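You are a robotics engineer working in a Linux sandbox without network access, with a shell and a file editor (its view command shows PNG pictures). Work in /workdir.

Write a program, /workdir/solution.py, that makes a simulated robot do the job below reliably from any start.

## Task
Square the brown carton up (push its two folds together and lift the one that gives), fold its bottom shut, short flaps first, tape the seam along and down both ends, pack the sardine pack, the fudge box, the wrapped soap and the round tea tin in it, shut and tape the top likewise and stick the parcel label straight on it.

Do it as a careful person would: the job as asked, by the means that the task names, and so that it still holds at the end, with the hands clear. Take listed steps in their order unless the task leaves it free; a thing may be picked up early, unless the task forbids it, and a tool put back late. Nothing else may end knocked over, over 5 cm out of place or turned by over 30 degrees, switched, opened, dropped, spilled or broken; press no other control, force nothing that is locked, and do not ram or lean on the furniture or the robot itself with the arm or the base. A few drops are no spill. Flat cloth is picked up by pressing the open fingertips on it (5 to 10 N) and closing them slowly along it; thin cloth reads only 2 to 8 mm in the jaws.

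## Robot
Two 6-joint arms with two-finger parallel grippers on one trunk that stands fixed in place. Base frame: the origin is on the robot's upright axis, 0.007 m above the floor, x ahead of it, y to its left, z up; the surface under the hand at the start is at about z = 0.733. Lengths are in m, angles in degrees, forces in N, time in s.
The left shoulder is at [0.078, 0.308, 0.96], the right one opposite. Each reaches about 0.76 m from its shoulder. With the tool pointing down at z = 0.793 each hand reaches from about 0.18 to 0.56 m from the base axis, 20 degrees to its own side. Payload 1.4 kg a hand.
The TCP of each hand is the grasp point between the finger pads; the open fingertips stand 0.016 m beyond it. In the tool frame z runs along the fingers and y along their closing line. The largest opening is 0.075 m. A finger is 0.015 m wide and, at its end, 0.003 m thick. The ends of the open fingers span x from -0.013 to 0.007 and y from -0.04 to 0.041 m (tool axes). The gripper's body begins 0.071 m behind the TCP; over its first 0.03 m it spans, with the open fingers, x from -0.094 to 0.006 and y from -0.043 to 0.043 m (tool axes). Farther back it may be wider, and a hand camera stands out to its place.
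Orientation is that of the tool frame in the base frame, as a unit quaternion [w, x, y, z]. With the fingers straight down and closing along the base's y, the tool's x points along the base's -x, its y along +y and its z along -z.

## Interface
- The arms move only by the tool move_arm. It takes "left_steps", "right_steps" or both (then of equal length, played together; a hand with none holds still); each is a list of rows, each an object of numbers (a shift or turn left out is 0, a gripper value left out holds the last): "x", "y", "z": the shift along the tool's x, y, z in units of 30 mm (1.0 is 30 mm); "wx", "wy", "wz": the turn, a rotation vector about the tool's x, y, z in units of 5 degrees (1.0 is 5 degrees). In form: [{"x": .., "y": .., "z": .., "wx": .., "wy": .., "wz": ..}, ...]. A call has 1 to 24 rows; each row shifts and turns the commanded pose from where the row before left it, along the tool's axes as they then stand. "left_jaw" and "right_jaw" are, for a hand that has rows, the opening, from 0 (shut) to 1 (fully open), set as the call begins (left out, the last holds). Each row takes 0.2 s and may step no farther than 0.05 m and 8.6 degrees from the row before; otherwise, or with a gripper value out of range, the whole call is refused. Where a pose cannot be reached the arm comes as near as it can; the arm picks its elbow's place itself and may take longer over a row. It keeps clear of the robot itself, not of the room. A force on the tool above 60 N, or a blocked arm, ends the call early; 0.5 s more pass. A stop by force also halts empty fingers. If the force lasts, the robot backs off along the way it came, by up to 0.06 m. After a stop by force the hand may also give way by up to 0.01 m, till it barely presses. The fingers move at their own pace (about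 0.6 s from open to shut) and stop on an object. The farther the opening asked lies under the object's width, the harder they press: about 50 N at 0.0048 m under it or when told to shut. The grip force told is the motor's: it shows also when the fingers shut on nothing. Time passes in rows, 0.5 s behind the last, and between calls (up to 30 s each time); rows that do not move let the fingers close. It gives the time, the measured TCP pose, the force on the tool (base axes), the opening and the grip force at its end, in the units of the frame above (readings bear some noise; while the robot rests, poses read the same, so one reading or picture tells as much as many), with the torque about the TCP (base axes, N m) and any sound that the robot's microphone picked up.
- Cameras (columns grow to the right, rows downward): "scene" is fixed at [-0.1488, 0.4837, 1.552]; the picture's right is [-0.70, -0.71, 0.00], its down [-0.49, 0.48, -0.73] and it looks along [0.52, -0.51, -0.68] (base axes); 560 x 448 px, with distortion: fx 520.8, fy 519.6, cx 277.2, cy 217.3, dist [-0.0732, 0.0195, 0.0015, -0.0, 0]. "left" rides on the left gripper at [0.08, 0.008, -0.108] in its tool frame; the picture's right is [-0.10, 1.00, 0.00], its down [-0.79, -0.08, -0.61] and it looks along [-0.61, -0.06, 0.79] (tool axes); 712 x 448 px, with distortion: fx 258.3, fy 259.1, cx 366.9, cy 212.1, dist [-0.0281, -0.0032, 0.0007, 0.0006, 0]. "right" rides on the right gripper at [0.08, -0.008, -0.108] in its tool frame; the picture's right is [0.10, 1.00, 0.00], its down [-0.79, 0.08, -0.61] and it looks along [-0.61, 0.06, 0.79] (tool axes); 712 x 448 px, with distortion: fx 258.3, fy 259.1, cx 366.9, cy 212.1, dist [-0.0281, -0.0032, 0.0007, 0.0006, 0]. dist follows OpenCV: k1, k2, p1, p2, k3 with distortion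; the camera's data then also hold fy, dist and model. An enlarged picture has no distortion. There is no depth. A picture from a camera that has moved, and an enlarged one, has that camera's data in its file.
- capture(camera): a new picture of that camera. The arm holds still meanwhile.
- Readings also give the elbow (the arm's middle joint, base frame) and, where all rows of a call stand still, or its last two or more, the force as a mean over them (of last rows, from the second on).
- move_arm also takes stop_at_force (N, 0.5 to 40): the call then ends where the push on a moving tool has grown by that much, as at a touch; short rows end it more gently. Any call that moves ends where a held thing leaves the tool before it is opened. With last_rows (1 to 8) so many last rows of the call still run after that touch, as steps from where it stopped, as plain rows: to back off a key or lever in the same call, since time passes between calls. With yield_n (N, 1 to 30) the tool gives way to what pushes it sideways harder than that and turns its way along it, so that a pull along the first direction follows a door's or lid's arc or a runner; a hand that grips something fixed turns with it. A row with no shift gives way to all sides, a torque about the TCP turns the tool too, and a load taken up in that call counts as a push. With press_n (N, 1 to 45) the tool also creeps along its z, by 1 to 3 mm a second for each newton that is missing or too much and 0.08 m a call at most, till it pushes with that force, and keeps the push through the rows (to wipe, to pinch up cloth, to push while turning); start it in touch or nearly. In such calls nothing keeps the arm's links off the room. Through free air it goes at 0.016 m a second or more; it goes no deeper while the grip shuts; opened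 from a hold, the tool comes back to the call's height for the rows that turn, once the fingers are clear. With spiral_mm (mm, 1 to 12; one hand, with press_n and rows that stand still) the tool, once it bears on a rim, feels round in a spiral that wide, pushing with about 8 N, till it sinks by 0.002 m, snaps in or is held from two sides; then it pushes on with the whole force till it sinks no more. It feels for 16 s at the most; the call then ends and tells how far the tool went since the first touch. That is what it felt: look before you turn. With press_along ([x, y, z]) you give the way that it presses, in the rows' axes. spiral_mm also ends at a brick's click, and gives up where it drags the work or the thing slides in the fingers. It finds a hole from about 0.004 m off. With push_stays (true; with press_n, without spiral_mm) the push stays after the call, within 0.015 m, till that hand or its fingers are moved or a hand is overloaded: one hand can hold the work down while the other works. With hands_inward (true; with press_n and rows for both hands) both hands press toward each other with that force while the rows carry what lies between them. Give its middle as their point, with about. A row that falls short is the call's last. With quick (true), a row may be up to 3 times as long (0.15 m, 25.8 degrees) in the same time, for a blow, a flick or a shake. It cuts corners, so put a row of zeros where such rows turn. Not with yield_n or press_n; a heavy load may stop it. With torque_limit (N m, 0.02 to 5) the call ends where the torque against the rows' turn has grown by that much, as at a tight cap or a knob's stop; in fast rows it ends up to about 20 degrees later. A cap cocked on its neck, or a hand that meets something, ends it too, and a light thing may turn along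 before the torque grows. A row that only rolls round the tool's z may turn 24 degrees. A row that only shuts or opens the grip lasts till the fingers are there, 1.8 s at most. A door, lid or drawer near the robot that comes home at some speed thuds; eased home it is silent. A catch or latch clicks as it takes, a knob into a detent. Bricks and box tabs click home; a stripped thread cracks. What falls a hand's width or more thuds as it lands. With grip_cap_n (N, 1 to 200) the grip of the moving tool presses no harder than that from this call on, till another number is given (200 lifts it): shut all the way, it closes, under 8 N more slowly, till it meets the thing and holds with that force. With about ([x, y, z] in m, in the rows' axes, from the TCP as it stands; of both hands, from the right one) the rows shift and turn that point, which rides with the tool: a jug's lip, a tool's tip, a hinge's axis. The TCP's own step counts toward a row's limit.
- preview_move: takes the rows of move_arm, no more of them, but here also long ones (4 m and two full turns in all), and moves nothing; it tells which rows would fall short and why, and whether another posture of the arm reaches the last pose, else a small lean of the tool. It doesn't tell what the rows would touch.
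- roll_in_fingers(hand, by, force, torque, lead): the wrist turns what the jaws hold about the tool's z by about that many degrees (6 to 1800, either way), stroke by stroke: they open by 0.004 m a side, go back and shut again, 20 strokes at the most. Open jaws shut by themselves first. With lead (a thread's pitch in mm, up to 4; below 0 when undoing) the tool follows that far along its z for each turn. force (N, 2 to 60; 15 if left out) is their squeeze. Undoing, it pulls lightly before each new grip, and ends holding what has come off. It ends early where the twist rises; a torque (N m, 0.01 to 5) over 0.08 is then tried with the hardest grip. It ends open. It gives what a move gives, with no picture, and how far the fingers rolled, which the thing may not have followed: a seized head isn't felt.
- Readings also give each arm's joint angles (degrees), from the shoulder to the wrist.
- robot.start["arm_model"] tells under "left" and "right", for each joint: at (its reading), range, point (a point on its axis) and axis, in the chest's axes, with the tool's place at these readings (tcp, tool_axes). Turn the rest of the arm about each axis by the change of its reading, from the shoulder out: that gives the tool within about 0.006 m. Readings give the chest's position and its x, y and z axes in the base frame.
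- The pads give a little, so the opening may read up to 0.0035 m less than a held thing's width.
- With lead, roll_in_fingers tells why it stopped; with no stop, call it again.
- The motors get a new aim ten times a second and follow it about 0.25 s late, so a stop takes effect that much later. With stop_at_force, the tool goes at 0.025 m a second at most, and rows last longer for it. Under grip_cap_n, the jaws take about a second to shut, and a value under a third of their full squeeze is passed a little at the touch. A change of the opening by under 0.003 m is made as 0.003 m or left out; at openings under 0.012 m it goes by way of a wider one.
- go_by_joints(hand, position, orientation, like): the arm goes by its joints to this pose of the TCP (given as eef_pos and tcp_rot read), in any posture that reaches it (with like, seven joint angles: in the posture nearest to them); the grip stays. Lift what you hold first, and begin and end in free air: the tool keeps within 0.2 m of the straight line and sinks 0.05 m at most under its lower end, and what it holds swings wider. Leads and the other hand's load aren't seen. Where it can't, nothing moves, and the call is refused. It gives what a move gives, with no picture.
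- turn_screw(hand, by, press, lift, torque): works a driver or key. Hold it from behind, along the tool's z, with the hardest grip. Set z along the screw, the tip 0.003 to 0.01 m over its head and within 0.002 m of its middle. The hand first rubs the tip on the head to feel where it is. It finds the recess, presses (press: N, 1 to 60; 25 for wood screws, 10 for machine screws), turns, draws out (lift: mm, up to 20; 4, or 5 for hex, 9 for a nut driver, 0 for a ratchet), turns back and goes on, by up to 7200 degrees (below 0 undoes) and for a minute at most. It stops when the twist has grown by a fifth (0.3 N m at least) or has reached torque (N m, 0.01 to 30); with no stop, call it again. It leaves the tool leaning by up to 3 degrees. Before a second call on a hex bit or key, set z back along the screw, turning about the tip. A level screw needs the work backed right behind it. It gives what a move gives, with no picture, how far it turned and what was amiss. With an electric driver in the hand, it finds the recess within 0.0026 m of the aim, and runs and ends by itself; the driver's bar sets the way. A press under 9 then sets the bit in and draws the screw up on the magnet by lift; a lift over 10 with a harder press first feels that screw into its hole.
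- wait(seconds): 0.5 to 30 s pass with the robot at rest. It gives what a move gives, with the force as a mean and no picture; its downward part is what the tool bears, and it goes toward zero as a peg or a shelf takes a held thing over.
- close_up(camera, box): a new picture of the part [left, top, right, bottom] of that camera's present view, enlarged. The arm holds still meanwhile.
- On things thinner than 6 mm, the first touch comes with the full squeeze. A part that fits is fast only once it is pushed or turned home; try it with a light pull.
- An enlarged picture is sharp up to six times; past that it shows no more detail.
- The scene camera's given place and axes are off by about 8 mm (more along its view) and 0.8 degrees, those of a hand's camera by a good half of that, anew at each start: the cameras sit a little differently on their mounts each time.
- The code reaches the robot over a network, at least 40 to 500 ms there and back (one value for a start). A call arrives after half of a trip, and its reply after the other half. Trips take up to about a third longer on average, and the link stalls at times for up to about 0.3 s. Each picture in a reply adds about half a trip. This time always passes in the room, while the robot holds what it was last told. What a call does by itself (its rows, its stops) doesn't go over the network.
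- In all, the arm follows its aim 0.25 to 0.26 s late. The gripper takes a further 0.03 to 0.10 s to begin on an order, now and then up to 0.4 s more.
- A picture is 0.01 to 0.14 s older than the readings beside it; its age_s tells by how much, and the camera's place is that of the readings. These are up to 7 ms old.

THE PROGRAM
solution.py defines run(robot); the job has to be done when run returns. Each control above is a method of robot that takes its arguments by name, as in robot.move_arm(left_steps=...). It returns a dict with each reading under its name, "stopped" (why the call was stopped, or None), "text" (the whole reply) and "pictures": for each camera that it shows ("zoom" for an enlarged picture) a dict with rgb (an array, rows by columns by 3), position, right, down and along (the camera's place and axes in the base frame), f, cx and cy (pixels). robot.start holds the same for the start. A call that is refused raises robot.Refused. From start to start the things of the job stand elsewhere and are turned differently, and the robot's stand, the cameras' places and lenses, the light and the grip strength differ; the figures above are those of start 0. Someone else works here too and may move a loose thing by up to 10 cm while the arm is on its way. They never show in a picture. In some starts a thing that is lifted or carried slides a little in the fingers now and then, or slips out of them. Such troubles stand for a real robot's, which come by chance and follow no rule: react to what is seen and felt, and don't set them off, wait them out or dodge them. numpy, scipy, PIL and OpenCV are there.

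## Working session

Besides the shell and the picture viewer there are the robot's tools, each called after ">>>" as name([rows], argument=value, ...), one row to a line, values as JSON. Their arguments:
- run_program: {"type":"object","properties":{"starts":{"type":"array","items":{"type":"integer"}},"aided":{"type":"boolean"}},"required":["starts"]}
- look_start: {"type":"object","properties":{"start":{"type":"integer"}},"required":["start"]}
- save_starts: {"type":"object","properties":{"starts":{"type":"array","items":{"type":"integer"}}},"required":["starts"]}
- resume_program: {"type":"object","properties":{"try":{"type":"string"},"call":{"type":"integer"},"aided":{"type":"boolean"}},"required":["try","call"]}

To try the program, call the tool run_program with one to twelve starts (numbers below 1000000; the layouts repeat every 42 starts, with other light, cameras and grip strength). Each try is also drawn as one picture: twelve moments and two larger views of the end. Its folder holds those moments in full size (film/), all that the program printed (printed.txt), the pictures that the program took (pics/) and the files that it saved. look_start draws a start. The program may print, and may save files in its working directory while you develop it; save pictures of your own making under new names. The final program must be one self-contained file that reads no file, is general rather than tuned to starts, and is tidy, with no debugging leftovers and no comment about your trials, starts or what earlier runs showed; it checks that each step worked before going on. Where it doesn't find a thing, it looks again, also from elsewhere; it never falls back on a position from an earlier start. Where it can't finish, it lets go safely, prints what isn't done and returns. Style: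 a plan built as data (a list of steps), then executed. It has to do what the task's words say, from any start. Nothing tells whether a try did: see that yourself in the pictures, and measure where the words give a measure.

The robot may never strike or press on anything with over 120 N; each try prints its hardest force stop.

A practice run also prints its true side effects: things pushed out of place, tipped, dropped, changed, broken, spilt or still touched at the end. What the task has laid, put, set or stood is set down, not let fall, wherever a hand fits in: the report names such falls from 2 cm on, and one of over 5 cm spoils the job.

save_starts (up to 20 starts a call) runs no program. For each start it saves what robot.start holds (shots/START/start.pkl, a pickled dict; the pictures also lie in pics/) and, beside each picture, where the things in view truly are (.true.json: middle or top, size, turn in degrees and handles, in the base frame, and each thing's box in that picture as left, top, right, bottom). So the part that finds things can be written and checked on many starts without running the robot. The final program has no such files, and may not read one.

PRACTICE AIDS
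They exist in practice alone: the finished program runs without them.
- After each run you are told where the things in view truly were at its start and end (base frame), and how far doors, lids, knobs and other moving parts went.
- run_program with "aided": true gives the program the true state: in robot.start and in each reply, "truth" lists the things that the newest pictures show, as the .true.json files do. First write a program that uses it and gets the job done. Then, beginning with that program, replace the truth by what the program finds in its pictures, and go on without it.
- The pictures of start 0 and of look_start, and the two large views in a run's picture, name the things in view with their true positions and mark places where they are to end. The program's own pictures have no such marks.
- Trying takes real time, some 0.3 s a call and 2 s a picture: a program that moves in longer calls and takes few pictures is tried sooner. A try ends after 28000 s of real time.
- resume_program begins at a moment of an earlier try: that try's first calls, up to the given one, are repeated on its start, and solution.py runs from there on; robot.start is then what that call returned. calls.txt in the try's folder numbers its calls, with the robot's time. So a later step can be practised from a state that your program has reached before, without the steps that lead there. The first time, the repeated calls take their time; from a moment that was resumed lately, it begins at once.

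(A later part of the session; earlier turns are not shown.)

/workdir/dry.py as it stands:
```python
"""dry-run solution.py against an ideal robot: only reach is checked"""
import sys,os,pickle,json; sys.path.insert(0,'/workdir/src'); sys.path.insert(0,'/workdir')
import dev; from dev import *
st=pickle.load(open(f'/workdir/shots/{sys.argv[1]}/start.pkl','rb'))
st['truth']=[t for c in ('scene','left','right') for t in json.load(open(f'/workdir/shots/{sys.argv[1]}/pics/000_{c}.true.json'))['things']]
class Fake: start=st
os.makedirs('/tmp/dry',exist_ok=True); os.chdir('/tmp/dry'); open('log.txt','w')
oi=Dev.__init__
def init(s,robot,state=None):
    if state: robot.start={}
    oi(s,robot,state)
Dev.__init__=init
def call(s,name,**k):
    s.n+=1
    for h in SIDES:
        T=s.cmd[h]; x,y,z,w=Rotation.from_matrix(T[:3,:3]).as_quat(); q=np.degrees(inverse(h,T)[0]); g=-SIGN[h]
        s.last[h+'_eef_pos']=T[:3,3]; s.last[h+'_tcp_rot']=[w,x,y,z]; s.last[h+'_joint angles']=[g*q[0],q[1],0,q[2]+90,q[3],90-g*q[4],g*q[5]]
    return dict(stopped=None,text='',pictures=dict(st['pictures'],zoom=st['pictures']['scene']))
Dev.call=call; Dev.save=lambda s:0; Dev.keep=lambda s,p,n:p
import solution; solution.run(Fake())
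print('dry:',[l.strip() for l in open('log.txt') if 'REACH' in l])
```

```bash
cd /workdir; cat p/gunner.py p/turner.py; cat t/dry.py
```

```text
from turner import *

# ---------------------------------------------------------------- handling the tape gun


def gun_grips(for_taping):
    """Tool poses on the gun's handle, and what each costs. For taping, the hand's camera has to be over the roll."""
    tilt, ahead = (grid(range(14, 30, 3), [1]) if for_taping else grid(range(-5, 36, 5), (1, -1))).T
    return pose(-0.004 * Z, rot(Y, -tilt) @ axes(-Z, ahead[:, None] * X)), ((tilt - 20) / (9 if for_taping else 40)) ** 2


def gun_hauls(gun):
    """The ways to handle a fallen gun, the best first: tool poses on it, its width there, the height to carry it at,
    the stance in which to let it go and the one that it ends in.

    If it stands, it is taken by its roll and tipped over. On its wrong side, it is stood up. Else it is dragged by its roller."""
    if abs(gun.pose[2, 2]) < 0.5:
        tilt, way = grid(range(-60, 61, 15), (1, -1)).T
        roll, pitch = max(GUN_STANCES, key=lambda stance: gun_stance(0, *stance)[2, :3] @ gun.pose[2, :3])
        grips = pose(ROLL * [1, 1, 0], axes(-gun.pose[2, :3] * [1, 1, 0], y=way[:, None] * Z) @ rot(Y, tilt)) @ pose(-0.028 * Z)
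        return [(grips, 0.056, 0.02, (roll / 2, pitch), (0, pitch))]
    yaw, tilt = grid((-20, 0, 20, 160, 180, 200), range(-44, 45, 22)).T
    drag = pose(R=rot(Z, yaw) @ axes(-Z * np.sign(gun.pose[2, 2]), y=Y) @ rot(Y, tilt)) @ pose(-0.006 * Z), 2 * ROLLER, 0.003
    if gun.pose[2, 2] > 0:
        return [(*drag, (0, 0), (0, 0))]
    return [(GUN_HOLD @ turn(X, 180) @ gun_grips(False)[0], 0.022, 0.06, GUN_STANCES[2], GUN_STANCES[2]), (*drag, (180, 0), (180, 0))]


class Gunner(Turner):
    """Moves the tape gun with the right hand, also from wherever it has fallen."""

    @property
    def gun(self):
        return self.things["tape gun"]

    def find_gun(self):
        self.things["tape gun"] = self.hunt("tape gun")

    def gun_amiss(self):
        """How far the gun lies from its place, and by how much it is turned."""
        return gap(*(gun.pose @ pose(GUN_MIDDLE) for gun in (self.gun, self.home["tape gun"])))

    def gun_places(self, steps):
        """Level frames for the gun, shifted and turned about its roll from where it belongs, and what each costs for lack of room."""
        gun = self.home["tape gun"]
        roll = apply(gun.pose, ROLL)
        places = pose(roll + steps * [1, 1, 0], rot(Z, steps[:, 2])) @ pose(-roll)
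        return places @ gun.pose @ GUN_HOLD, self.crowding(places, shape("tape gun", gun), self.solids("tape gun"), 0.03, 0.03)

    def gun_cost(self, errand):
        """What it costs to take the gun by its handle for an errand. That is of no use unless it lies on its proper side."""
        return self.pick_plan("right", errand)[0] if self.gun.pose[2, 2] > 0.5 else np.inf

    def haul_plan(self, grips, width, rise, let_go, ends):
        """The best way to bring the gun nearer to its place with one of these grips, the jaws' opening for it, and the gun's pose after it."""
        gun, others = self.gun, self.solids("tape gun")
        steps = grid(np.arange(-0.25, 0.11, 0.05), np.arange(-0.15, 0.16, 0.05), range(-100, 101, 20))
        spots = pose((apply(gun.pose, ROLL) + steps) * [1, 1, 0], rot(Z, heading(gun.pose[:3, 0]) + steps[:, 2]))
        goals, rests, flat = (spots @ gun_stance(self.table, *stance) for stance in (let_go, ends, (0, 0)))
        costs = sum(gap(flat @ part, self.home["tape gun"].pose @ part)[0] for part in (pose(), GUN_HOLD, pose(HANDLE))) / 0.15
        for poses in (blend(gun.pose, goals, 0.33), blend(gun.pose, goals, 0.67), rests):
            costs += 0.2 * self.crowding(poses @ inv(gun.pose), shape("tape gun", gun), others, 0.03, 0.06)
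        n, k, lean = grid(np.argsort(costs)[:150], range(len(grips)), (0, -14, 14)).astype(int).T
        first, last, opening = gun.pose @ grips[k] @ turn(X, lean), goals[n] @ grips[k], min(OPEN, width + 0.03)
        carried = [first, *(pose(rise * Z) @ blend(first, last, part) for part in (0, 0.5, 1)), last, last @ pose(-0.07 * Z)]
        stages = [Stage(pose(0.05 * Z) @ first @ pose(-0.025 * Z), opening, self.solids())] + [Stage(poses, opening, others) for poses in carried]
        choice = self.choose("right", stages, 0.5 * (costs[n] - costs.min()) + np.abs(lean) / 10 + 1 + first[:, 2, 2])
        return choice, opening, rests[n[choice.index]]

    def haul_gun(self):
        """Bring a fallen gun one step nearer to lying as it should."""
        gun = self.gun
        for grips, width, rise, let_go, ends in gun_hauls(gun):
            choice, opening, rest = self.haul_plan(grips, width, rise, let_go, ends)
            log("   haul", width, let_go, why(choice), mm(apply(rest, ROLL)), heading(rest[:3, 0]))  #D
            if choice.cost < 1.5 * FAIR:
                break
        self.make_way(choice)
        self.come_to([choice], [opening])
        if self.close_look("right", "tape gun"):
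            self.seize("right", "tape gun", self.gun.pose @ inv(gun.pose) @ choice.poses[1], width, SQUEEZE["tape gun"])
            self.load["right"] = Load(weight=GUN_WEIGHT * (rise > 0.01), middle=apply(inv(choice.poses[1]) @ gun.pose, GUN_MIDDLE))
            self.move({"right": choice.poses[2:5]}, 0.07)
            self.move({"right": choice.poses[5]}, GENTLY)
            self.release("right", opening)
            self.things["tape gun"] = Thing(rest)
            self.move({"right": choice.poses[6]}, GENTLY)
            self.lookout("right", apply(rest, GUN_MIDDLE), 0.4, -1)
            self.close_look("right", "tape gun")

    def move_gun(self, errand):
        """Lay the gun at one of the errand's goals. If it has fallen so that its handle is of no use, haul it round first."""
        for _ in range(5):
            if self.gun_cost(errand) < 2 * FAIR:
                break
            self.haul_gun()
        self.put(self.take(errand, ["right"]), errand)
        self.close_look("right", "tape gun")

    def take_gun(self, errand):
        """Take the gun for an errand. If the wrist cannot do so where it lies, lay it more handily first."""
        for most in (FAIR, DOABLE, DOABLE):
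            if self.gun_cost(errand) < most:
                break
            steps = grid(np.arange(-0.12, 0.05, 0.02), np.arange(0, 0.13, 0.02), range(-10, 51, 10))
            goals, costs = self.gun_places(steps)
            costs += self.rate("right", [Stage(goals @ errand.grips[errand.prefer.argmin()], OPEN, self.solids("tape gun"))], stay=0)
            costs += np.linalg.norm(steps / [0.15, 0.15, 90], axis=1)
            best = np.argsort(costs)[:20]
            self.move_gun(Errand("tape gun", *gun_grips(False), goals[best], costs[best] - costs.min()))
        self.take(errand, ["right"])

    def return_gun(self, attempt):
        """Lay the gun back where it belongs; by way of another grip, if the wrist cannot do so with this one."""
        steps = grid(np.arange(-0.12, 0.05, 0.01), np.arange(-0.02, 0.13, 0.01), range(-15, 51, 5))
        goals, costs = self.gun_places(steps)
        amiss = np.linalg.norm(steps / [0.028, 0.028, 17], axis=1)
        near = Errand("tape gun", *gun_grips(False), goals, costs - costs.min() + np.minimum(amiss, 1) ** 2 + 2 * (amiss > 1) + 0.1 * amiss)
        if self.load["right"].name:
            self.check_held("right")
            self.put("right", near)
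            self.close_look("right", "tape gun")
        for again in (True, True, False):
            far, turned = self.gun_amiss()
            log("   gun is off by", mm(far), turned)  #D
            if far < 0.035 and turned < 21:
                return
            if again:
                self.move_gun(near._replace(goals=goals[amiss < 1], costs=amiss[amiss < 1] ** 2))
        raise Failed("the tape gun is not back in its place")
from closer import *

# ---------------------------------------------------------------- moving the carton between both hands

CLAMP = 11

# Held at this point of its short walls, the carton swings open end up and hangs aslant. It needs this height to swing.
PIVOT, SWING = np.array([0, 0.022, 0.039]), 0.172


class Turner(Closer):
    """Moves the carton, once its folded flaps have stiffened it, clamped between the shut fingertips."""

    def clamp_for(self, cartons, pivot):
        """The best way for both hands to press on the short walls, at this point of them, while the carton goes through these states."""
        solids, choices, others = self.solids("carton"), [], ()
        for side in SIDES:
            normals = [SIGN[side] * seam_frame(carton)[:3, 0] for carton in cartons]
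            facing = normals[0] @ ANY_TURN
            stages = []
            for carton, normal in zip(cartons, normals):
                turns = rot(Z, heading(normal) - heading(normals[0])) @ ANY_TURN
                poses = tip_at(apply(carton.pose, pivot) + (LENGTH + CARD) / 2 * normal, turns) @ pose(np.tanh(8 * facing) * [0.008, 0.003, 0])
                stages.append(Stage(poses, 0, solids, shape("carton", carton)))
            before, after = (Stage(pose(0.045 * normals[n]) @ stages[n].poses, 0, solids + stages[n].touched) for n in (0, -1))
            stages = [before, *stages, after]
            stages[:len(others)] = [stage._replace(other=q) for stage, q in zip(stages, others)]
            choices.append(self.choose(side, stages, 3 * (facing[:, 2] + 0.75) ** 2 + 4 * np.maximum(0, np.abs(facing[:, 0]) - 0.6)))
            others = self.arms[side].inverse(choices[-1].poses)[0]
        return choices

    def clamp_through(self, cartons, choices):
        """Clamp the carton, take it through its states, and let it go."""
        self.come_to(choices)
        self.check_still(cartons[0], 0.008)
        self.creep({c.side: blend(c.poses[0], c.poses[1], np.array([0.75])) for c in choices}, 0.003, 2, 4, speed=0.06)
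        self.move({c.side: c.poses[1] for c in choices}, GENTLY)
        for n, carton in enumerate(cartons):
            along, aloft = seam_frame(carton)[:3, 0], 0 < n < len(cartons) - 1 and not self.packed
            self.load = {side: Load(weight=aloft * CARTON_WEIGHT / 2) for side in SIDES}
            self.creep({c.side: c.poses[n + 1] for c in choices}, 0.006, 1 + (n > 0), 4, speed=0.05, rest=3,
                       push={side: -SIGN[side] * CLAMP * along for side in SIDES})
            self.things["carton"] = carton
            self.shoot("scene")  #D
            peek("truth", (mm(carton.pose[:3, 3] - self.table * Z), [(mm(self.lag(s)), self.effort(s).round()) for s in SIDES]))  #D
            if np.linalg.norm(self.point("left") - self.point("right")) < LENGTH - 0.025:
                raise Failed("the carton slipped from between the hands")
        self.ease(*SIDES)
        self.move({c.side: c.poses[-1] for c in choices}, 0.06)
        self.step_back()

    def shift(self, carton, places, costs, further_cost=lambda there: 0):
        """Move the carton by the best of these poses, the first of which leaves it in place. Packed, it is slid; else it is lifted."""
        def plan(n):
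            if n == 0:
                return further_cost(carton), ([], [])
            goal = places[n] @ carton.pose
            way = blend(carton.pose, goal, np.array([0.5])) if self.packed else pose(0.012 * Z) @ blend(carton.pose, goal, np.array([0, 1]))
            cartons = [carton._replace(pose=P) for P in (carton.pose, *way, goal)]
            choices = self.clamp_for(cartons, -0.005 * Z if self.packed else np.sign(goal[2, 2]) * 0.012 * Z)
            return max(FAIR, *(c.cost for c in choices)) - FAIR + further_cost(cartons[-1]), (cartons, choices)

        cartons, choices = cheapest_of(costs, plan, 25)[1]
        log("   shift", costs[0], further_cost(carton), costs.min(), *((why(*choices), mm(cartons[-1].pose[:2, 3]), heading(cartons[-1].pose[:3, 0]), further_cost(cartons[-1])) if cartons else ()))  #D
        if cartons:
            self.clamp_through(cartons, choices)
            far, turned = gap(self.watch().pose, cartons[-1].pose)
            if far > 0.02 or turned > 4.5 or further_cost(self.carton) > further_cost(cartons[-1]) + 1.5:
                raise Failed("the carton is not where it was put")

    def set_handy(self, attempt, yaw=FOLDING, **options):
        """Move the carton to where the hands can best work on it, with its length at this heading, unless it stands about so."""
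        carton = self.watch()
        places, cost = self.work_spots([carton], yaw, 0.0125)
        cost[0] -= 0.6 + attempt ** 2
        self.shift(carton, places, cost, **options)

    def turn_over(self, attempt):
        """Lift the carton by its open end, so that it swings round, and set it down on its taped bottom."""
        carton = self.watch()
        if carton.pose[2, 2] > 0.9:
            return
        upright = resting(carton._replace(pose=ground(carton.pose, 0)), self.table)
        places, cost = self.work_spots([upright])

        def plan(n):
            goal, way = places[n // 2] @ upright.pose, (1, -1)[n % 2]
            pivot, edge = PIVOT * [1, way, 1], np.array([0, -way * (WIDTH + CARD) / 2, -(HEIGHT + CARD) / 2])
            landing = goal @ pose(edge, rot(X, way * np.array([38, 26, 13, 0]))) @ pose(-edge)
            swings = pose([*apply(carton.pose, pivot)[:2], self.table + SWING], upright.pose[:3, :3] @ rot(X, way * np.array([32, -10, 80, 120]))) @ pose(-pivot)
            cartons = [carton._replace(pose=P) for P in (carton.pose, swings[0], pose(0.02 * Z) @ landing[0], *landing)]
            choices = self.clamp_for(cartons, pivot)
            room = self.crowding(np.r_[swings, landing], shape("carton", carton._replace(pose=pose())), self.solids("carton"), 0.025, 1).max()
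            return room + sum(c.cost for c in choices), (cartons, choices)

        cost, (cartons, choices) = cheapest_of(np.repeat(cost, 2) + np.random.default_rng(attempt).uniform(0, 0.3, 2 * len(cost)), plan, 10)
        log("   turn", cost, why(*choices), mm(cartons[-1].pose[:2, 3]), heading(cartons[-1].pose[:3, 0]))  #D
        self.clamp_through(cartons, choices)
        if self.find_carton().pose[2, 2] < 0.9:
            raise Failed("the carton did not land on its bottom")
from common import *
from survey import *
import copy
LAY=pickle.load(open('/workdir/t/lay.pkl','rb')); st=pickle.load(open('/workdir/shots/9/start.pkl','rb'))
def make(cls,n):
    class Fake:
        start=st; Refused=KeyError; t=0
        def move_arm(s,**k):
            s.t+=.7+.2*max([len(b) for a,b in k.items() if 'steps' in a]+[0]); r=dict(j.reply,stopped=None,text='',time=s.t)
            for h in SIDES:
                T=AS_READ[h].forward(j.aim[h]); r[h+'_eef_pos']=T[:3,3]; r[h+'_tcp_rot']=np.roll(Rotation.from_matrix(T[:3,:3]).as_quat(),1)
                if h+'_jaw' in k: r[h+'_grip_width']=max(k[h+'_jaw']*.075,getattr(j,'fake_width',.003))
            return r
        wait=move_arm
    class Dry(cls):
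        def shoot(s,*a,**k): pass
        look=shoot
        def watch(s,*g,**k):
            if g: s.things['carton']=g[0]
            return s.carton
        def close_look(s,side,name): j.fake_width=2*GOODS[name][1][1] if name in GOODS else .022; return True
        def review(s): pass
        def check_held(s,side): pass
        def pinch(s,*a): j.fake_width=.003; cls.pinch(s,*a)
    j=Dry(Fake()); j.table,j.things=copy.deepcopy(LAY[n]); j.home=dict(j.things)
    feet=corners([s for s in j.solids() if s.colour]); j.free=cv2.convexHull(feet[feet[:,2]<j.table+.02,:2].astype(np.float32))[:,0].astype(float)
    j.step_back(); return j
def from_ck(cls,path):
    j=make(cls,3)
    with open('/workdir/runs/'+path,'rb') as f: pickle.load(f); d=pickle.load(f)[0]
    j.__dict__.update(d); return j
def replay(cls,run,n,count=3):
    """A job in the state of the last checkpoint before call n, with the readings and the last pictures of call n; its real watch() is j.real_watch."""
    import harness,os,types
    ck=[f for f in sorted(glob.glob(f'/workdir/runs/{run}/ck*.pkl')) if int(f[-8:-4])<=n][-1]
    j=from_ck(cls,ck[14:]); shots=[]
    for k in range(n-count+1,n+1):
        d=pickle.load(open(f'/workdir/runs/{run}/shot{k:03d}.pkl','rb')); r=j.reply=d['last']; p=d['pic']
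        cam=min(SIDES,key=lambda s:np.linalg.norm(np.array(r[s+'_eef_pos'])-p['position'])); cam=cam if np.linalg.norm(np.array(r[cam+'_eef_pos'])-p['position'])<.2 else 'scene'
        shots.append(j.snapshot(cam,p))
    j.restart(*SIDES); harness.H.T=d['T']; harness.H.job=j; j.true=harness.true_carton()
    j.look=lambda *a,**k:[j.view(s) for s in shots]; j.real_watch=types.MethodType(cls.watch,j); return j
```

```bash
cd /workdir; cat t/tv.py; cat p/harness.py | head -90; sed -n 1,126p p/models.py | sed -n 1,90p
```

```text
from dry import *
from job import *
I=[]
for n in sorted(LAY):
    th=LAY[n][1]; I.append(topview(th,tag=str(n),S=190)); G=ground(th['carton'].pose,0)@SLAB_MIDDLE; L=th['leaflet'].pose
    loc=lambda P:(*mm(apply(inv(G),P[:3,3])[:2]).astype(int),round(wrap(heading(P[:3,0])-heading(G[:3,0])+90,360)))
    print(n,'slab',mm(G[:2,3]),round(heading(G[:3,0])),'gun %d %d %d'%loc(th['tape gun'].pose),'feeder %d %d %d'%loc(th['feeder'].pose),'leaflet %d %d %d'%loc(L))
sheet(I,6)
"""development harness: logging, truth comparison, overlays, checkpoints for resume"""
import os,glob,pickle,time,json,traceback
import trace_dev
from models import *
from PIL import Image
TRUE={'tape gun':'blue tape gun','tea tin':'round tea tin','feeder':'parcel label','label':'parcel label','leaflet':'carton leaflet'}
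class H: ck=None; n=0; stop=99; fails=0; most=99; index=0; T={}; job=None; t0=time.time(); c0=time.process_time(); k=0; pics=True; shots=[]
def write(s):
    with open('log.txt','a') as f: print(H.n,s,file=f)
def note(r):
    for t in r.get('truth',[]): H.T[t['name'].replace('brown carton ','')]=dict(t,n=H.n)
def on_call(rig,name,r):
    H.n+=1; note(r)
    if 'left_eef_pos' in r and name not in('capture','close_up'):
        with open('read.txt','a') as f: print(H.n,*[f"{s[0]} {np.round(1000*np.array(r[s+'_eef_pos'])).astype(int).tolist()} q {np.round(np.delete(r[s+'_joint angles'],2)).astype(int).tolist()} F {np.round(r[s+'_contact_force']).astype(int).tolist()} w {1000*r[s+'_grip_width']:.1f} {r[s+'_gripper_force']:.0f}".replace(',','') for s in SIDES],file=f)
    ex=[l[:150] for l in r['text'].split('\n') if l and not l.startswith(('time','stops so far','stopped in','left_','right_','chest','taken','heard')) and 'joints allow' not in l and 'times; it has' not in l]
    snd=[l[7:] for l in r['text'].split('\n') if l.startswith('heard')]
    if snd and 'rip' not in snd[0] and 'snap' not in snd[0]: log('  HEARD',snd)
    if (ex and name!='close_up') or r['stopped']: log('  call',name,r['stopped'],ex)
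    for k,p in r.get('pictures',{}).items():
        with open(f'shot{H.n:03d}.pkl','wb') as f: pickle.dump(dict(pic=p,last={a:b for a,b in (r if 'left_eef_pos' in r else rig.reply).items() if a!='pictures'},T=H.T,trim=rig.trim),f)
def true_carton(T=None):
    T=T or H.T; ws=[(T[w+' wall']['n'],T[w+' wall']['now'] if w!='back' else 180-T[w+' wall']['now']) for w in ('left','right','back') if w+' wall' in T]
    if not ws: return None
    form=np.array([max(ws)[1]]+[T.get(f'{w} {e} flap',{'now':0})['now'] for w,e in HINGES[1:]]); A=[];B=[];n=[]
    for k,s in carton_plates(Thing(pose(),form)).items():
        name='brown carton' if k=='front' else k+' wall' if isinstance(k,str) else f'{k[0]} {k[1]} flap'
        if name in T: A.append(s.pose[:3,3]);B.append(T[name]['centre']);n.append(T[name]['n'])
    m=np.array(n)>=sorted(n)[-3]; A=np.array(A)[m];B=np.array(B)[m]
    R=Rotation.align_vectors(B-B.mean(0),A-A.mean(0))[0].as_matrix()
    return Thing(pose(B.mean(0)-R@A.mean(0),R),form)
def true_thing(name):
    if name=='carton': return true_carton()
    t=H.T.get(TRUE.get(name,name))
    if t is None or name=='leaflet': return None
    T=pose(t['centre'],rot(Z,t['yaw']+90*(name in('feeder','label'))))
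    return Thing(T@pose([.1405,-.0495,0]) if name=='tape gun' else T,[t['size'][0]/2/GOODS[name][1][0]] if name in GOODS else [])
def say_carton(c): B=c.pose; return (mm(B[:3,3]-[0,0,H.job.table]),'yaw',round(heading(B[:3,0])),'roll',round(math.degrees(math.atan2(B[2,1],B[2,2]))),'pitch',round(math.degrees(math.asin(B[2,0]))),'c',round(c.form[0]),'top',np.round(c.form[1:5]),'bot',np.round(c.form[5:]))
def truth(tag='',name='carton'):
    t=true_thing(name)
    if t is None: return log('   ',tag) if tag else None
    log('   ',tag,'TRUE',*(say_carton(t) if name=='carton' else (name,mm(t.pose[:3,3]-[0,0,H.job.table]),round(heading(t.pose[:3,0])),'tilt',H.T[TRUE.get(name,name)].get('tilt'))))
def draw(view,eye,solids):
    img=view.rgb.copy(); img[view.clear<0.5]=img[view.clear<0.5]*[1,1,0.8]+[0,0,35]
    P,o,w,inner=outline(view,eye,solids,TRUNK[:1],0.008)
    for (u,v),i in zip(view.project(P,eye),inner): cv2.circle(img,(int(u*16),int(v*16)),12,(255,255,0) if i else (0,255,0),-1,cv2.LINE_AA,4)
    return img,len(P)
def on_fit(name,views,eyes,solids,score):
    if not H.pics: return
    I=[draw(v,e,solids) for v,e in zip(views,eyes)]
    if len(I)>3: I=sorted(I,key=lambda i:-i[1])[:3]
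    h=max(i[0].shape[0] for i in I); img=np.hstack([np.pad(i[0],((0,h-i[0].shape[0]),(0,0),(0,0))) for i in I]); H.k+=1
    cv2.putText(img,f'{H.n} {name} {score:.2f}',(5,25),0,0.8,(255,255,255),2); Image.fromarray(img).save(f'o{H.n:03d}_{H.k:03d}_{name.replace(" ","")}.jpg',quality=90)
def on_seen(job,name,views,seen):
    on_fit(name,views,seen.fit.eyes,shape(name,seen.thing),seen.score); t=true_thing(name); s=seen.thing; e=()
    if t is not None:
        dy=wrap(heading(s.pose[:3,0])-heading(t.pose[:3,0]),180 if name in GOODS else 360)*(name!='tea tin')
        e=('ERR',mm(s.pose[:3,3]-t.pose[:3,3]),round(dy,1),np.round(np.array(s.form)-(t.form if name!='label' else 0),2 if name in GOODS else 0))
    log('  seen',name,'%.2f/%.2f'%(seen.score,seen.fit.match),seen.fit.count,*(say_carton(s) if name=='carton' else (mm(s.pose[:3,3]-[0,0,job.table]),round(heading(s.pose[:3,0])))),*e)
def on_held(name,thing):
    t=H.T.get(TRUE.get(name,name))
    if t is None or H.n-t['n']>3: return ''
    if name!='tape gun': return 'ERR',mm(thing.pose[:3,3]-t['centre'])
    G=thing.pose; e=apply(G,[-.1405,.0495,0])-t['centre']; e2=apply(G,[-.234,.0326,0])-t.get('handles',[[0,0,0]])[0]
    return 'ERR',mm(e),'roller',mm(2.5*e-1.5*e2)
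def key(r): return np.r_[r['time'],r['left_joint angles'],r['right_joint angles']]
def checkpoint(job,index,label=''):
    d={k:v for k,v in job.__dict__.items() if k!='robot'}; d['reply']={k:v for k,v in job.reply.items() if k!='pictures'}
    with open(f'ck{H.n:04d}.pkl','wb') as f: pickle.dump(key(job.reply),f); pickle.dump((d,index,H.n,H.T),f)
    log('STEP',index,label,'| sim',round(job.reply['time']),'wall',round(time.time()-H.t0),'cpu',round(time.process_time()-H.c0)); return index>=H.stop
def on_failed(job,n,label,failure):
    log('FAILED',label,failure if type(failure).__name__=='Failed' else 'CRASH '+repr(failure),[f'{f.name}:{f.lineno}' for f in traceback.extract_tb(failure.__traceback__)[1:]]); H.fails+=1
    job.look(); truth('at failure'); return H.fails>=H.most
def restore(job):
    H.job=job; trace_dev.hooks.update(log=write,call=on_call,fit=on_fit,seen=on_seen,truth=truth,held=on_held,checkpoint=checkpoint,failed=on_failed,start=lambda:H.index); r=job.robot.start; index=0; name=''
    if r['time']>0:
        fs=sorted(glob.glob('/workdir/runs/*_'+os.getcwd().split('_')[-1]+'/ck????.pkl'))[::-1]
        fs=[H.ck] if H.ck else fs
        e=[np.abs(pickle.load(open(f,'rb'))-key(r)).sum() for f in fs]; name=fs[int(np.argmin(e))],min(e)
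        with open(name[0],'rb') as f: pickle.load(f); d,index,H.n,H.T=pickle.load(f)
        job.__dict__.update(dict(dict(shut=set(),packed={}),**d))
    note(r); log('begin',time.strftime('%X'),name); H.index=index; return index
def begin(cls,robot):
    if robot.start['time']>0: job=cls.__new__(cls); job.robot=robot
    else: job=cls(robot)
    return job,restore(job)
from sight import *

# ---------------------------------------------------------------- the things' shapes

# A thing's form is the list of values that its shape takes besides its pose.
Thing = namedtuple("Thing", "pose form", defaults=((),))

# The carton's frame rides on its front wall: origin in the middle of the squared carton, x along the seam,
# z towards its top. Its form is the corner's angle and those of its eight flaps, inward from straight.
LENGTH, WIDTH, HEIGHT, FLAP, CARD = 0.244, 0.174, 0.101, 0.085, 0.004
WALLS = ("left", "back", "right", "front")
SHORT, LONG = WALLS[::2], WALLS[1::2]
ENDS = {"top": 1, "bottom": -1}
HINGES = ["corner"] + [(wall, end) for end in ENDS for wall in WALLS]

# Colour, usual half sizes and number of sides.
GOODS = {"sardine pack": ("yellow", (0.052, 0.028, 0.0135), 4), "fudge box": ("purple", (0.05, 0.024, 0.018), 4),
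         "wrapped soap": ("pink", (0.0385, 0.0245, 0.014), 4), "tea tin": ("green", (0.0255, 0.0255, 0.0195), 24)}

# The tape gun's frame: origin in the roller, x away from the handle, y towards the roll.
ROLL, HANDLE, GUN_MIDDLE, ROLLER = np.array([-0.1073, 0.0578, 0.002]), np.array([-0.23, 0.031, 0]), np.array([-0.115, 0.045, 0]), 0.013
# It lies on either side, or stands on its roll and blade, its roll and handle, or its roller and handle: turns about its x and z.
GUN_STANCES = (0, 0), (180, 0), (-90, 25), (-90, -22), (90, 6)

# The label's frame: x from its free end towards the feeder's back. Its form is the angle by which it droops beyond the free end.
LABEL, LABEL_CREASE, FEEDER_HEIGHT = (0.057, 0.038, 0.0003), -0.015 * X, 0.0745


def carton_plates(carton):
    """Walls and flaps, each with x along the crease, y outward and z away from the middle or the crease."""
    B, form = carton
    turns = rot(Z, np.array([-form[0], 0, 180 - form[0], 180]))
    along, across = (LENGTH - CARD) * X / 2, (WIDTH - CARD) * turns[2, :, 0] / 2
    walls = B @ pose(np.array([along, across, -along, -across]) + across - (WIDTH - CARD) * Y / 2, turns) @ pose(CARD / 2 * Y)
    halves, rims = np.tile([WIDTH - CARD, LENGTH - CARD], 2) / 2, np.tile([HEIGHT / 2 - 0.0035, HEIGHT / 2], 2)
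    plates = {wall: Solid(W, (half, CARD / 2, rim), "card") for wall, W, half, rim in zip(WALLS, walls, halves, rims)}
    for (end, s), angles in zip(ENDS.items(), np.reshape(form[1:], (2, 4))):
        poses = walls @ np.diag([s, 1, s, 1]) @ pose(rims[:, None] * Z, rot(X, angles)) @ pose(FLAP / 2 * Z)
        plates.update({(wall, end): Solid(F, (half - 0.002, CARD / 2, FLAP / 2), "card") for wall, F, half in zip(WALLS, poses, halves)})
    return plates


def angle(carton, hinge):
    return carton.form[HINGES.index(hinge)]


def flap_angles(carton, walls, end):
    return np.array([angle(carton, (wall, end)) for wall in walls])


def bent(carton, angles):
    """The carton with other angles at some hinges."""
    return carton._replace(form=np.array([angles.get(hinge, now) for hinge, now in zip(HINGES, carton.form)], float))


def shape(name, thing):
    """The solids that make up a thing."""
    if name == "carton":
        return list(carton_plates(thing).values())
    if name in GOODS:
        colour, half, sides = GOODS[name]
        return [Solid(thing.pose @ pose((thing.form[0] - 1) * half[2] * Z), np.multiply(half, thing.form[0]), colour, sides)]
    if name == "label":
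        return [Solid(thing.pose @ pose(LABEL_CREASE, rot(Y, droop)) @ pose(half * X), (abs(half), *LABEL[1:]), "white")
                for half, droop in ((-0.021, 0), (0.036, thing.form[0]))]
    return moved(thing.pose, {
        "tape gun": [Solid(pose(ROLL), (0.053, 0.053, 0.024), "orange", 24), Solid(pose(ROLL), (0.0355, 0.0355, 0.026), "blue", 24),
                     Solid(pose([-0.125, 0.038, -0.0275]), (0.057, 0.032, 0.0015)), Solid(pose([-0.058, 0.028, -0.0275], rot(Z, -35)), (0.042, 0.016, 0.0015)),
                     Solid(pose(HANDLE), (0.0635, 0.011, 0.014), "blue"), Solid(pose([-0.022, 0.008, 0]), (0.035, 0.018, 0.027))],
        "feeder": [Solid(pose(), LABEL, "white"), Solid(pose([0.0305, 0, -0.038]), (0.053, 0.059, 0.0365), "dark")],
        "leaflet": [Solid(turn(Y, 29.5) @ pose(0.152 * Z), (0.001, 0.212, 0.152), "white"),
                    Solid(turn(Y, 29.5) @ pose([0.045, 0, 0.14]), (0.04, 0.19, 0.13))]}[name])


def gun_stance(table, roll, pitch):
    """The pose of the gun with its roll on the table, at the base frame's axis."""
    R = rot(X, roll) @ rot(Z, pitch)
    return pose((table + 0.029 * abs(R[2, 2]) + (0.053 + 0.005 * (0 < roll < 180)) * np.hypot(*R[2, :2])) * Z, R) @ pose(-ROLL * [1, 1, 0])


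def stances(name, table):
    """The ways in which a thing may lie on the table, at the base frame's axis."""
    if name == "carton":
        return [Thing(pose((table + (WIDTH + CARD) / 2) * Z, rot(X, 90)), np.array([2.0] + [0] * 8))]
    if name in GOODS:
        half = GOODS[name][1]
        return [Thing(pose((table + half[k]) * Z, R), np.ones(1)) for k, R in ((2, np.eye(3)), (1, rot(X, 90)), (0, rot(Y, 90)))]
    if name == "tape gun":
        return [Thing(gun_stance(table, *stance)) for stance in GUN_STANCES]
    return [Thing(pose((table + {"feeder": FEEDER_HEIGHT, "leaflet": -0.007}[name]) * Z))]
```

```bash
cd /workdir/t; cat common.py | head -40; python3 tv.py | cut -c1-90 | awk '{printf "%s | ", $0; if (NR%2==0) print ""}' | sed 's/leaflet[^|]*//g'
```

```text
import sys,glob,pickle,time,json; sys.path.insert(0,'/workdir/p')
from models import *
from PIL import Image
np.set_printoptions(precision=4, suppress=True, linewidth=190)
def eye_of(p): return pose(p['position'],axes(p['along'],p['right']))
def draw(view,eye,solids,blockers=(),col=(0,255,0),img=None,spacing=0.006):
    img=view.rgb.copy() if img is None else img
    img[view.clear<0.5]=img[view.clear<0.5]*[1,1,0.6]+[0,0,70]
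    P,o,w,inner=outline(view,eye,solids,list(blockers),spacing)
    for (u,v),i in zip(view.project(P,eye),inner): cv2.circle(img,(int(u*16),int(v*16)),12,(255,255,0) if i else col,-1,cv2.LINE_AA,4)
    return img
def sheet(imgs,cols,scale=1,out='/workdir/v/a.png'):
    imgs=[cv2.resize(i,None,fx=scale,fy=scale,interpolation=cv2.INTER_AREA if scale<1 else cv2.INTER_CUBIC) for i in imgs]
    h=max(i.shape[0] for i in imgs); w=max(i.shape[1] for i in imgs); S=np.zeros((h*(-(-len(imgs)//cols)),w*cols,3),np.uint8)
    for n,i in enumerate(imgs): S[n//cols*h:n//cols*h+i.shape[0],n%cols*w:n%cols*w+i.shape[1]]=i
    Image.fromarray(S).save(out)
def text(img,s): cv2.putText(img,s,(5,25),0,0.8,(255,255,255),2); return img
def lumps_of(last,cam): return [l for k in SIDES for l in arm_lumps(k,joints_from_reading(k,last[k+'_joint angles']),last[k+'_grip_width'],k==cam)]
def topview(things,extra=(),tag='',S=380):
    img=np.full((int(.9*S),int(1.4*S),3),245,np.uint8); px=lambda P:(np.c_[.48-P[:,1],.95-P[:,0]]*S).astype(np.int32)
    for k in SIDES:
        for r in (.02,.5): cv2.circle(img,tuple(int(a) for a in px(SHOULDER[k][None])[0]),int(r*S),(190,190,190),1)
    cv2.line(img,(0,int(.79*S)),(999,int(.79*S)),(150,150,150),1)
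    C={'card':(170,120,60),'yellow':(220,190,0),'purple':(120,40,150),'pink':(240,130,160),'green':(30,130,50),'orange':(240,130,0),'blue':(30,80,200),'white':(0,170,170),'dark':(0,0,0),None:(150,150,150)}
    for s in [s for n,t in things.items() for s in shape(n,t)]+list(extra):
        P=apply(s.pose,PRISMS[s.sides][1].reshape(-1,3)*s.half); cv2.polylines(img,[cv2.convexHull(px(P))],True,C.get(s.colour,s.colour),1,cv2.LINE_AA)
    cv2.putText(img,tag,(5,22),0,0.7,(0,0,0),2); return img
0 slab [ 380. -283.] 88 gun -373 -267 19 feeder 342 -122 -11 | 1 slab [ 367. -356.] 64 gun -277 -218 31 feeder 410 -16 4 | 
2 slab [ 275. -355.] 74 gun -334 -254 -1 feeder 328 -188 1 | 3 slab [ 319. -367.] 98 gun -469 -138 1 feeder 257 -255 -30 | 
4 slab [ 362. -244.] 84 gun -393 -168 11 feeder 346 -126 0 | 5 slab [ 534. -315.] 73 gun -400 -102 26 feeder 314 -66 0 | 
6 slab [ 388. -357.] 73 gun -222 -328 10 feeder 407 -52 7 | 7 slab [ 450. -413.] 82 gun -351 -84 15 feeder 394 -52 -6 | 
8 slab [ 325. -294.] 86 gun -394 -166 10 feeder 345 -125 0 | 9 slab [ 424. -111.] 81 gun -353 -322 36 feeder 291 -110 42 | 
10 slab [ 516. -232.] 125 gun -422 76 -34 feeder 289 -205 1 | 11 slab [ 507. -183.] 96 gun -394 -166 10 feeder 345 -125 0 | 
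12 slab [ 445. -380.] 87 gun -302 -177 27 feeder 391 -107 -11 | 13 slab [ 469. -271.] 71 gun -360 -221 0 feeder 345 -32 20 | 
14 slab [ 423. -174.] 101 gun -356 -195 2 feeder 416 -158 -18 | 15 slab [ 546. -229.] 93 gun -433 -149 3 feeder 418 -29 7 | 
16 slab [ 465. -262.] 58 gun -328 -325 24 feeder 415 35 40 | 17 slab [ 368. -367.] 87 gun -279 -250 25 feeder 415 -120 1 | 
18 slab [ 376. -257.] 117 gun -407 -31 -29 feeder 236 -245 -25 | 19 slab [ 392. -223.] 71 gun -383 -299 8 feeder 347 5 19 | 
20 slab [ 340. -195.] 117 gun -391 -72 -11 feeder 313 -258 -25 | 21 slab [ 336. -328.] 92 gun -393 -168 11 feeder 346 -124 0 | 
22 slab [ 381. -245.] 87 gun -293 -224 20 feeder 303 -209 10 | 23 slab [ 467. -221.] 102 gun -394 -168 10 feeder 345 -124 0 | 
24 slab [ 243. -445.] 55 gun -333 -154 22 feeder 335 -99 -10 | 25 slab [ 524. -430.] 86 gun -370 -63 28 feeder 363 -69 -19 | 
26 slab [ 543. -315.] 133 gun -342 171 -45 feeder 234 -330 -66 | 27 slab [ 475. -278.] 98 gun -308 -72 9 feeder 354 -23 20 | 
28 slab [ 405. -195.] 114 gun -475 22 -19 feeder 135 -270 -23 | 29 slab [ 411. -215.] 106 gun -444 0 -13 feeder 267 -258 -15 | 
30 slab [ 470. -370.] 115 gun -328 -17 1 feeder 323 -269 -22 | 31 slab [ 349. -244.] 86 gun -336 -239 4 feeder 395 -145 3 | 
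32 slab [ 475. -165.] 115 gun -477 -152 -18 feeder 259 -214 -35 | 33 slab [ 474. -411.] 98 gun -342 -152 9 feeder 387 -193 -6 | 
34 slab [ 394. -335.] 95 gun -332 -100 12 feeder 242 -262 -28 | 35 slab [ 462. -331.] 81 gun -391 -169 11 feeder 345 -125 0 | 
36 slab [ 498. -181.] 113 gun -456 -24 -15 feeder 324 -211 -20 | 37 slab [ 494. -122.] 100 gun -386 -119 8 feeder 381 -149 28 | 
38 slab [ 432. -314.] 82 gun -337 -161 8 feeder 275 -178 25 | 39 slab [ 398. -279.] 58 gun -186 -314 28 feeder 384 77 48 | 
40 slab [ 333. -387.] 82 gun -307 -177 11 feeder 389 -129 -5 | 41 slab [ 430. -227.] -174 gun -110 452 -75 feeder -96 -225 -67 | 
```

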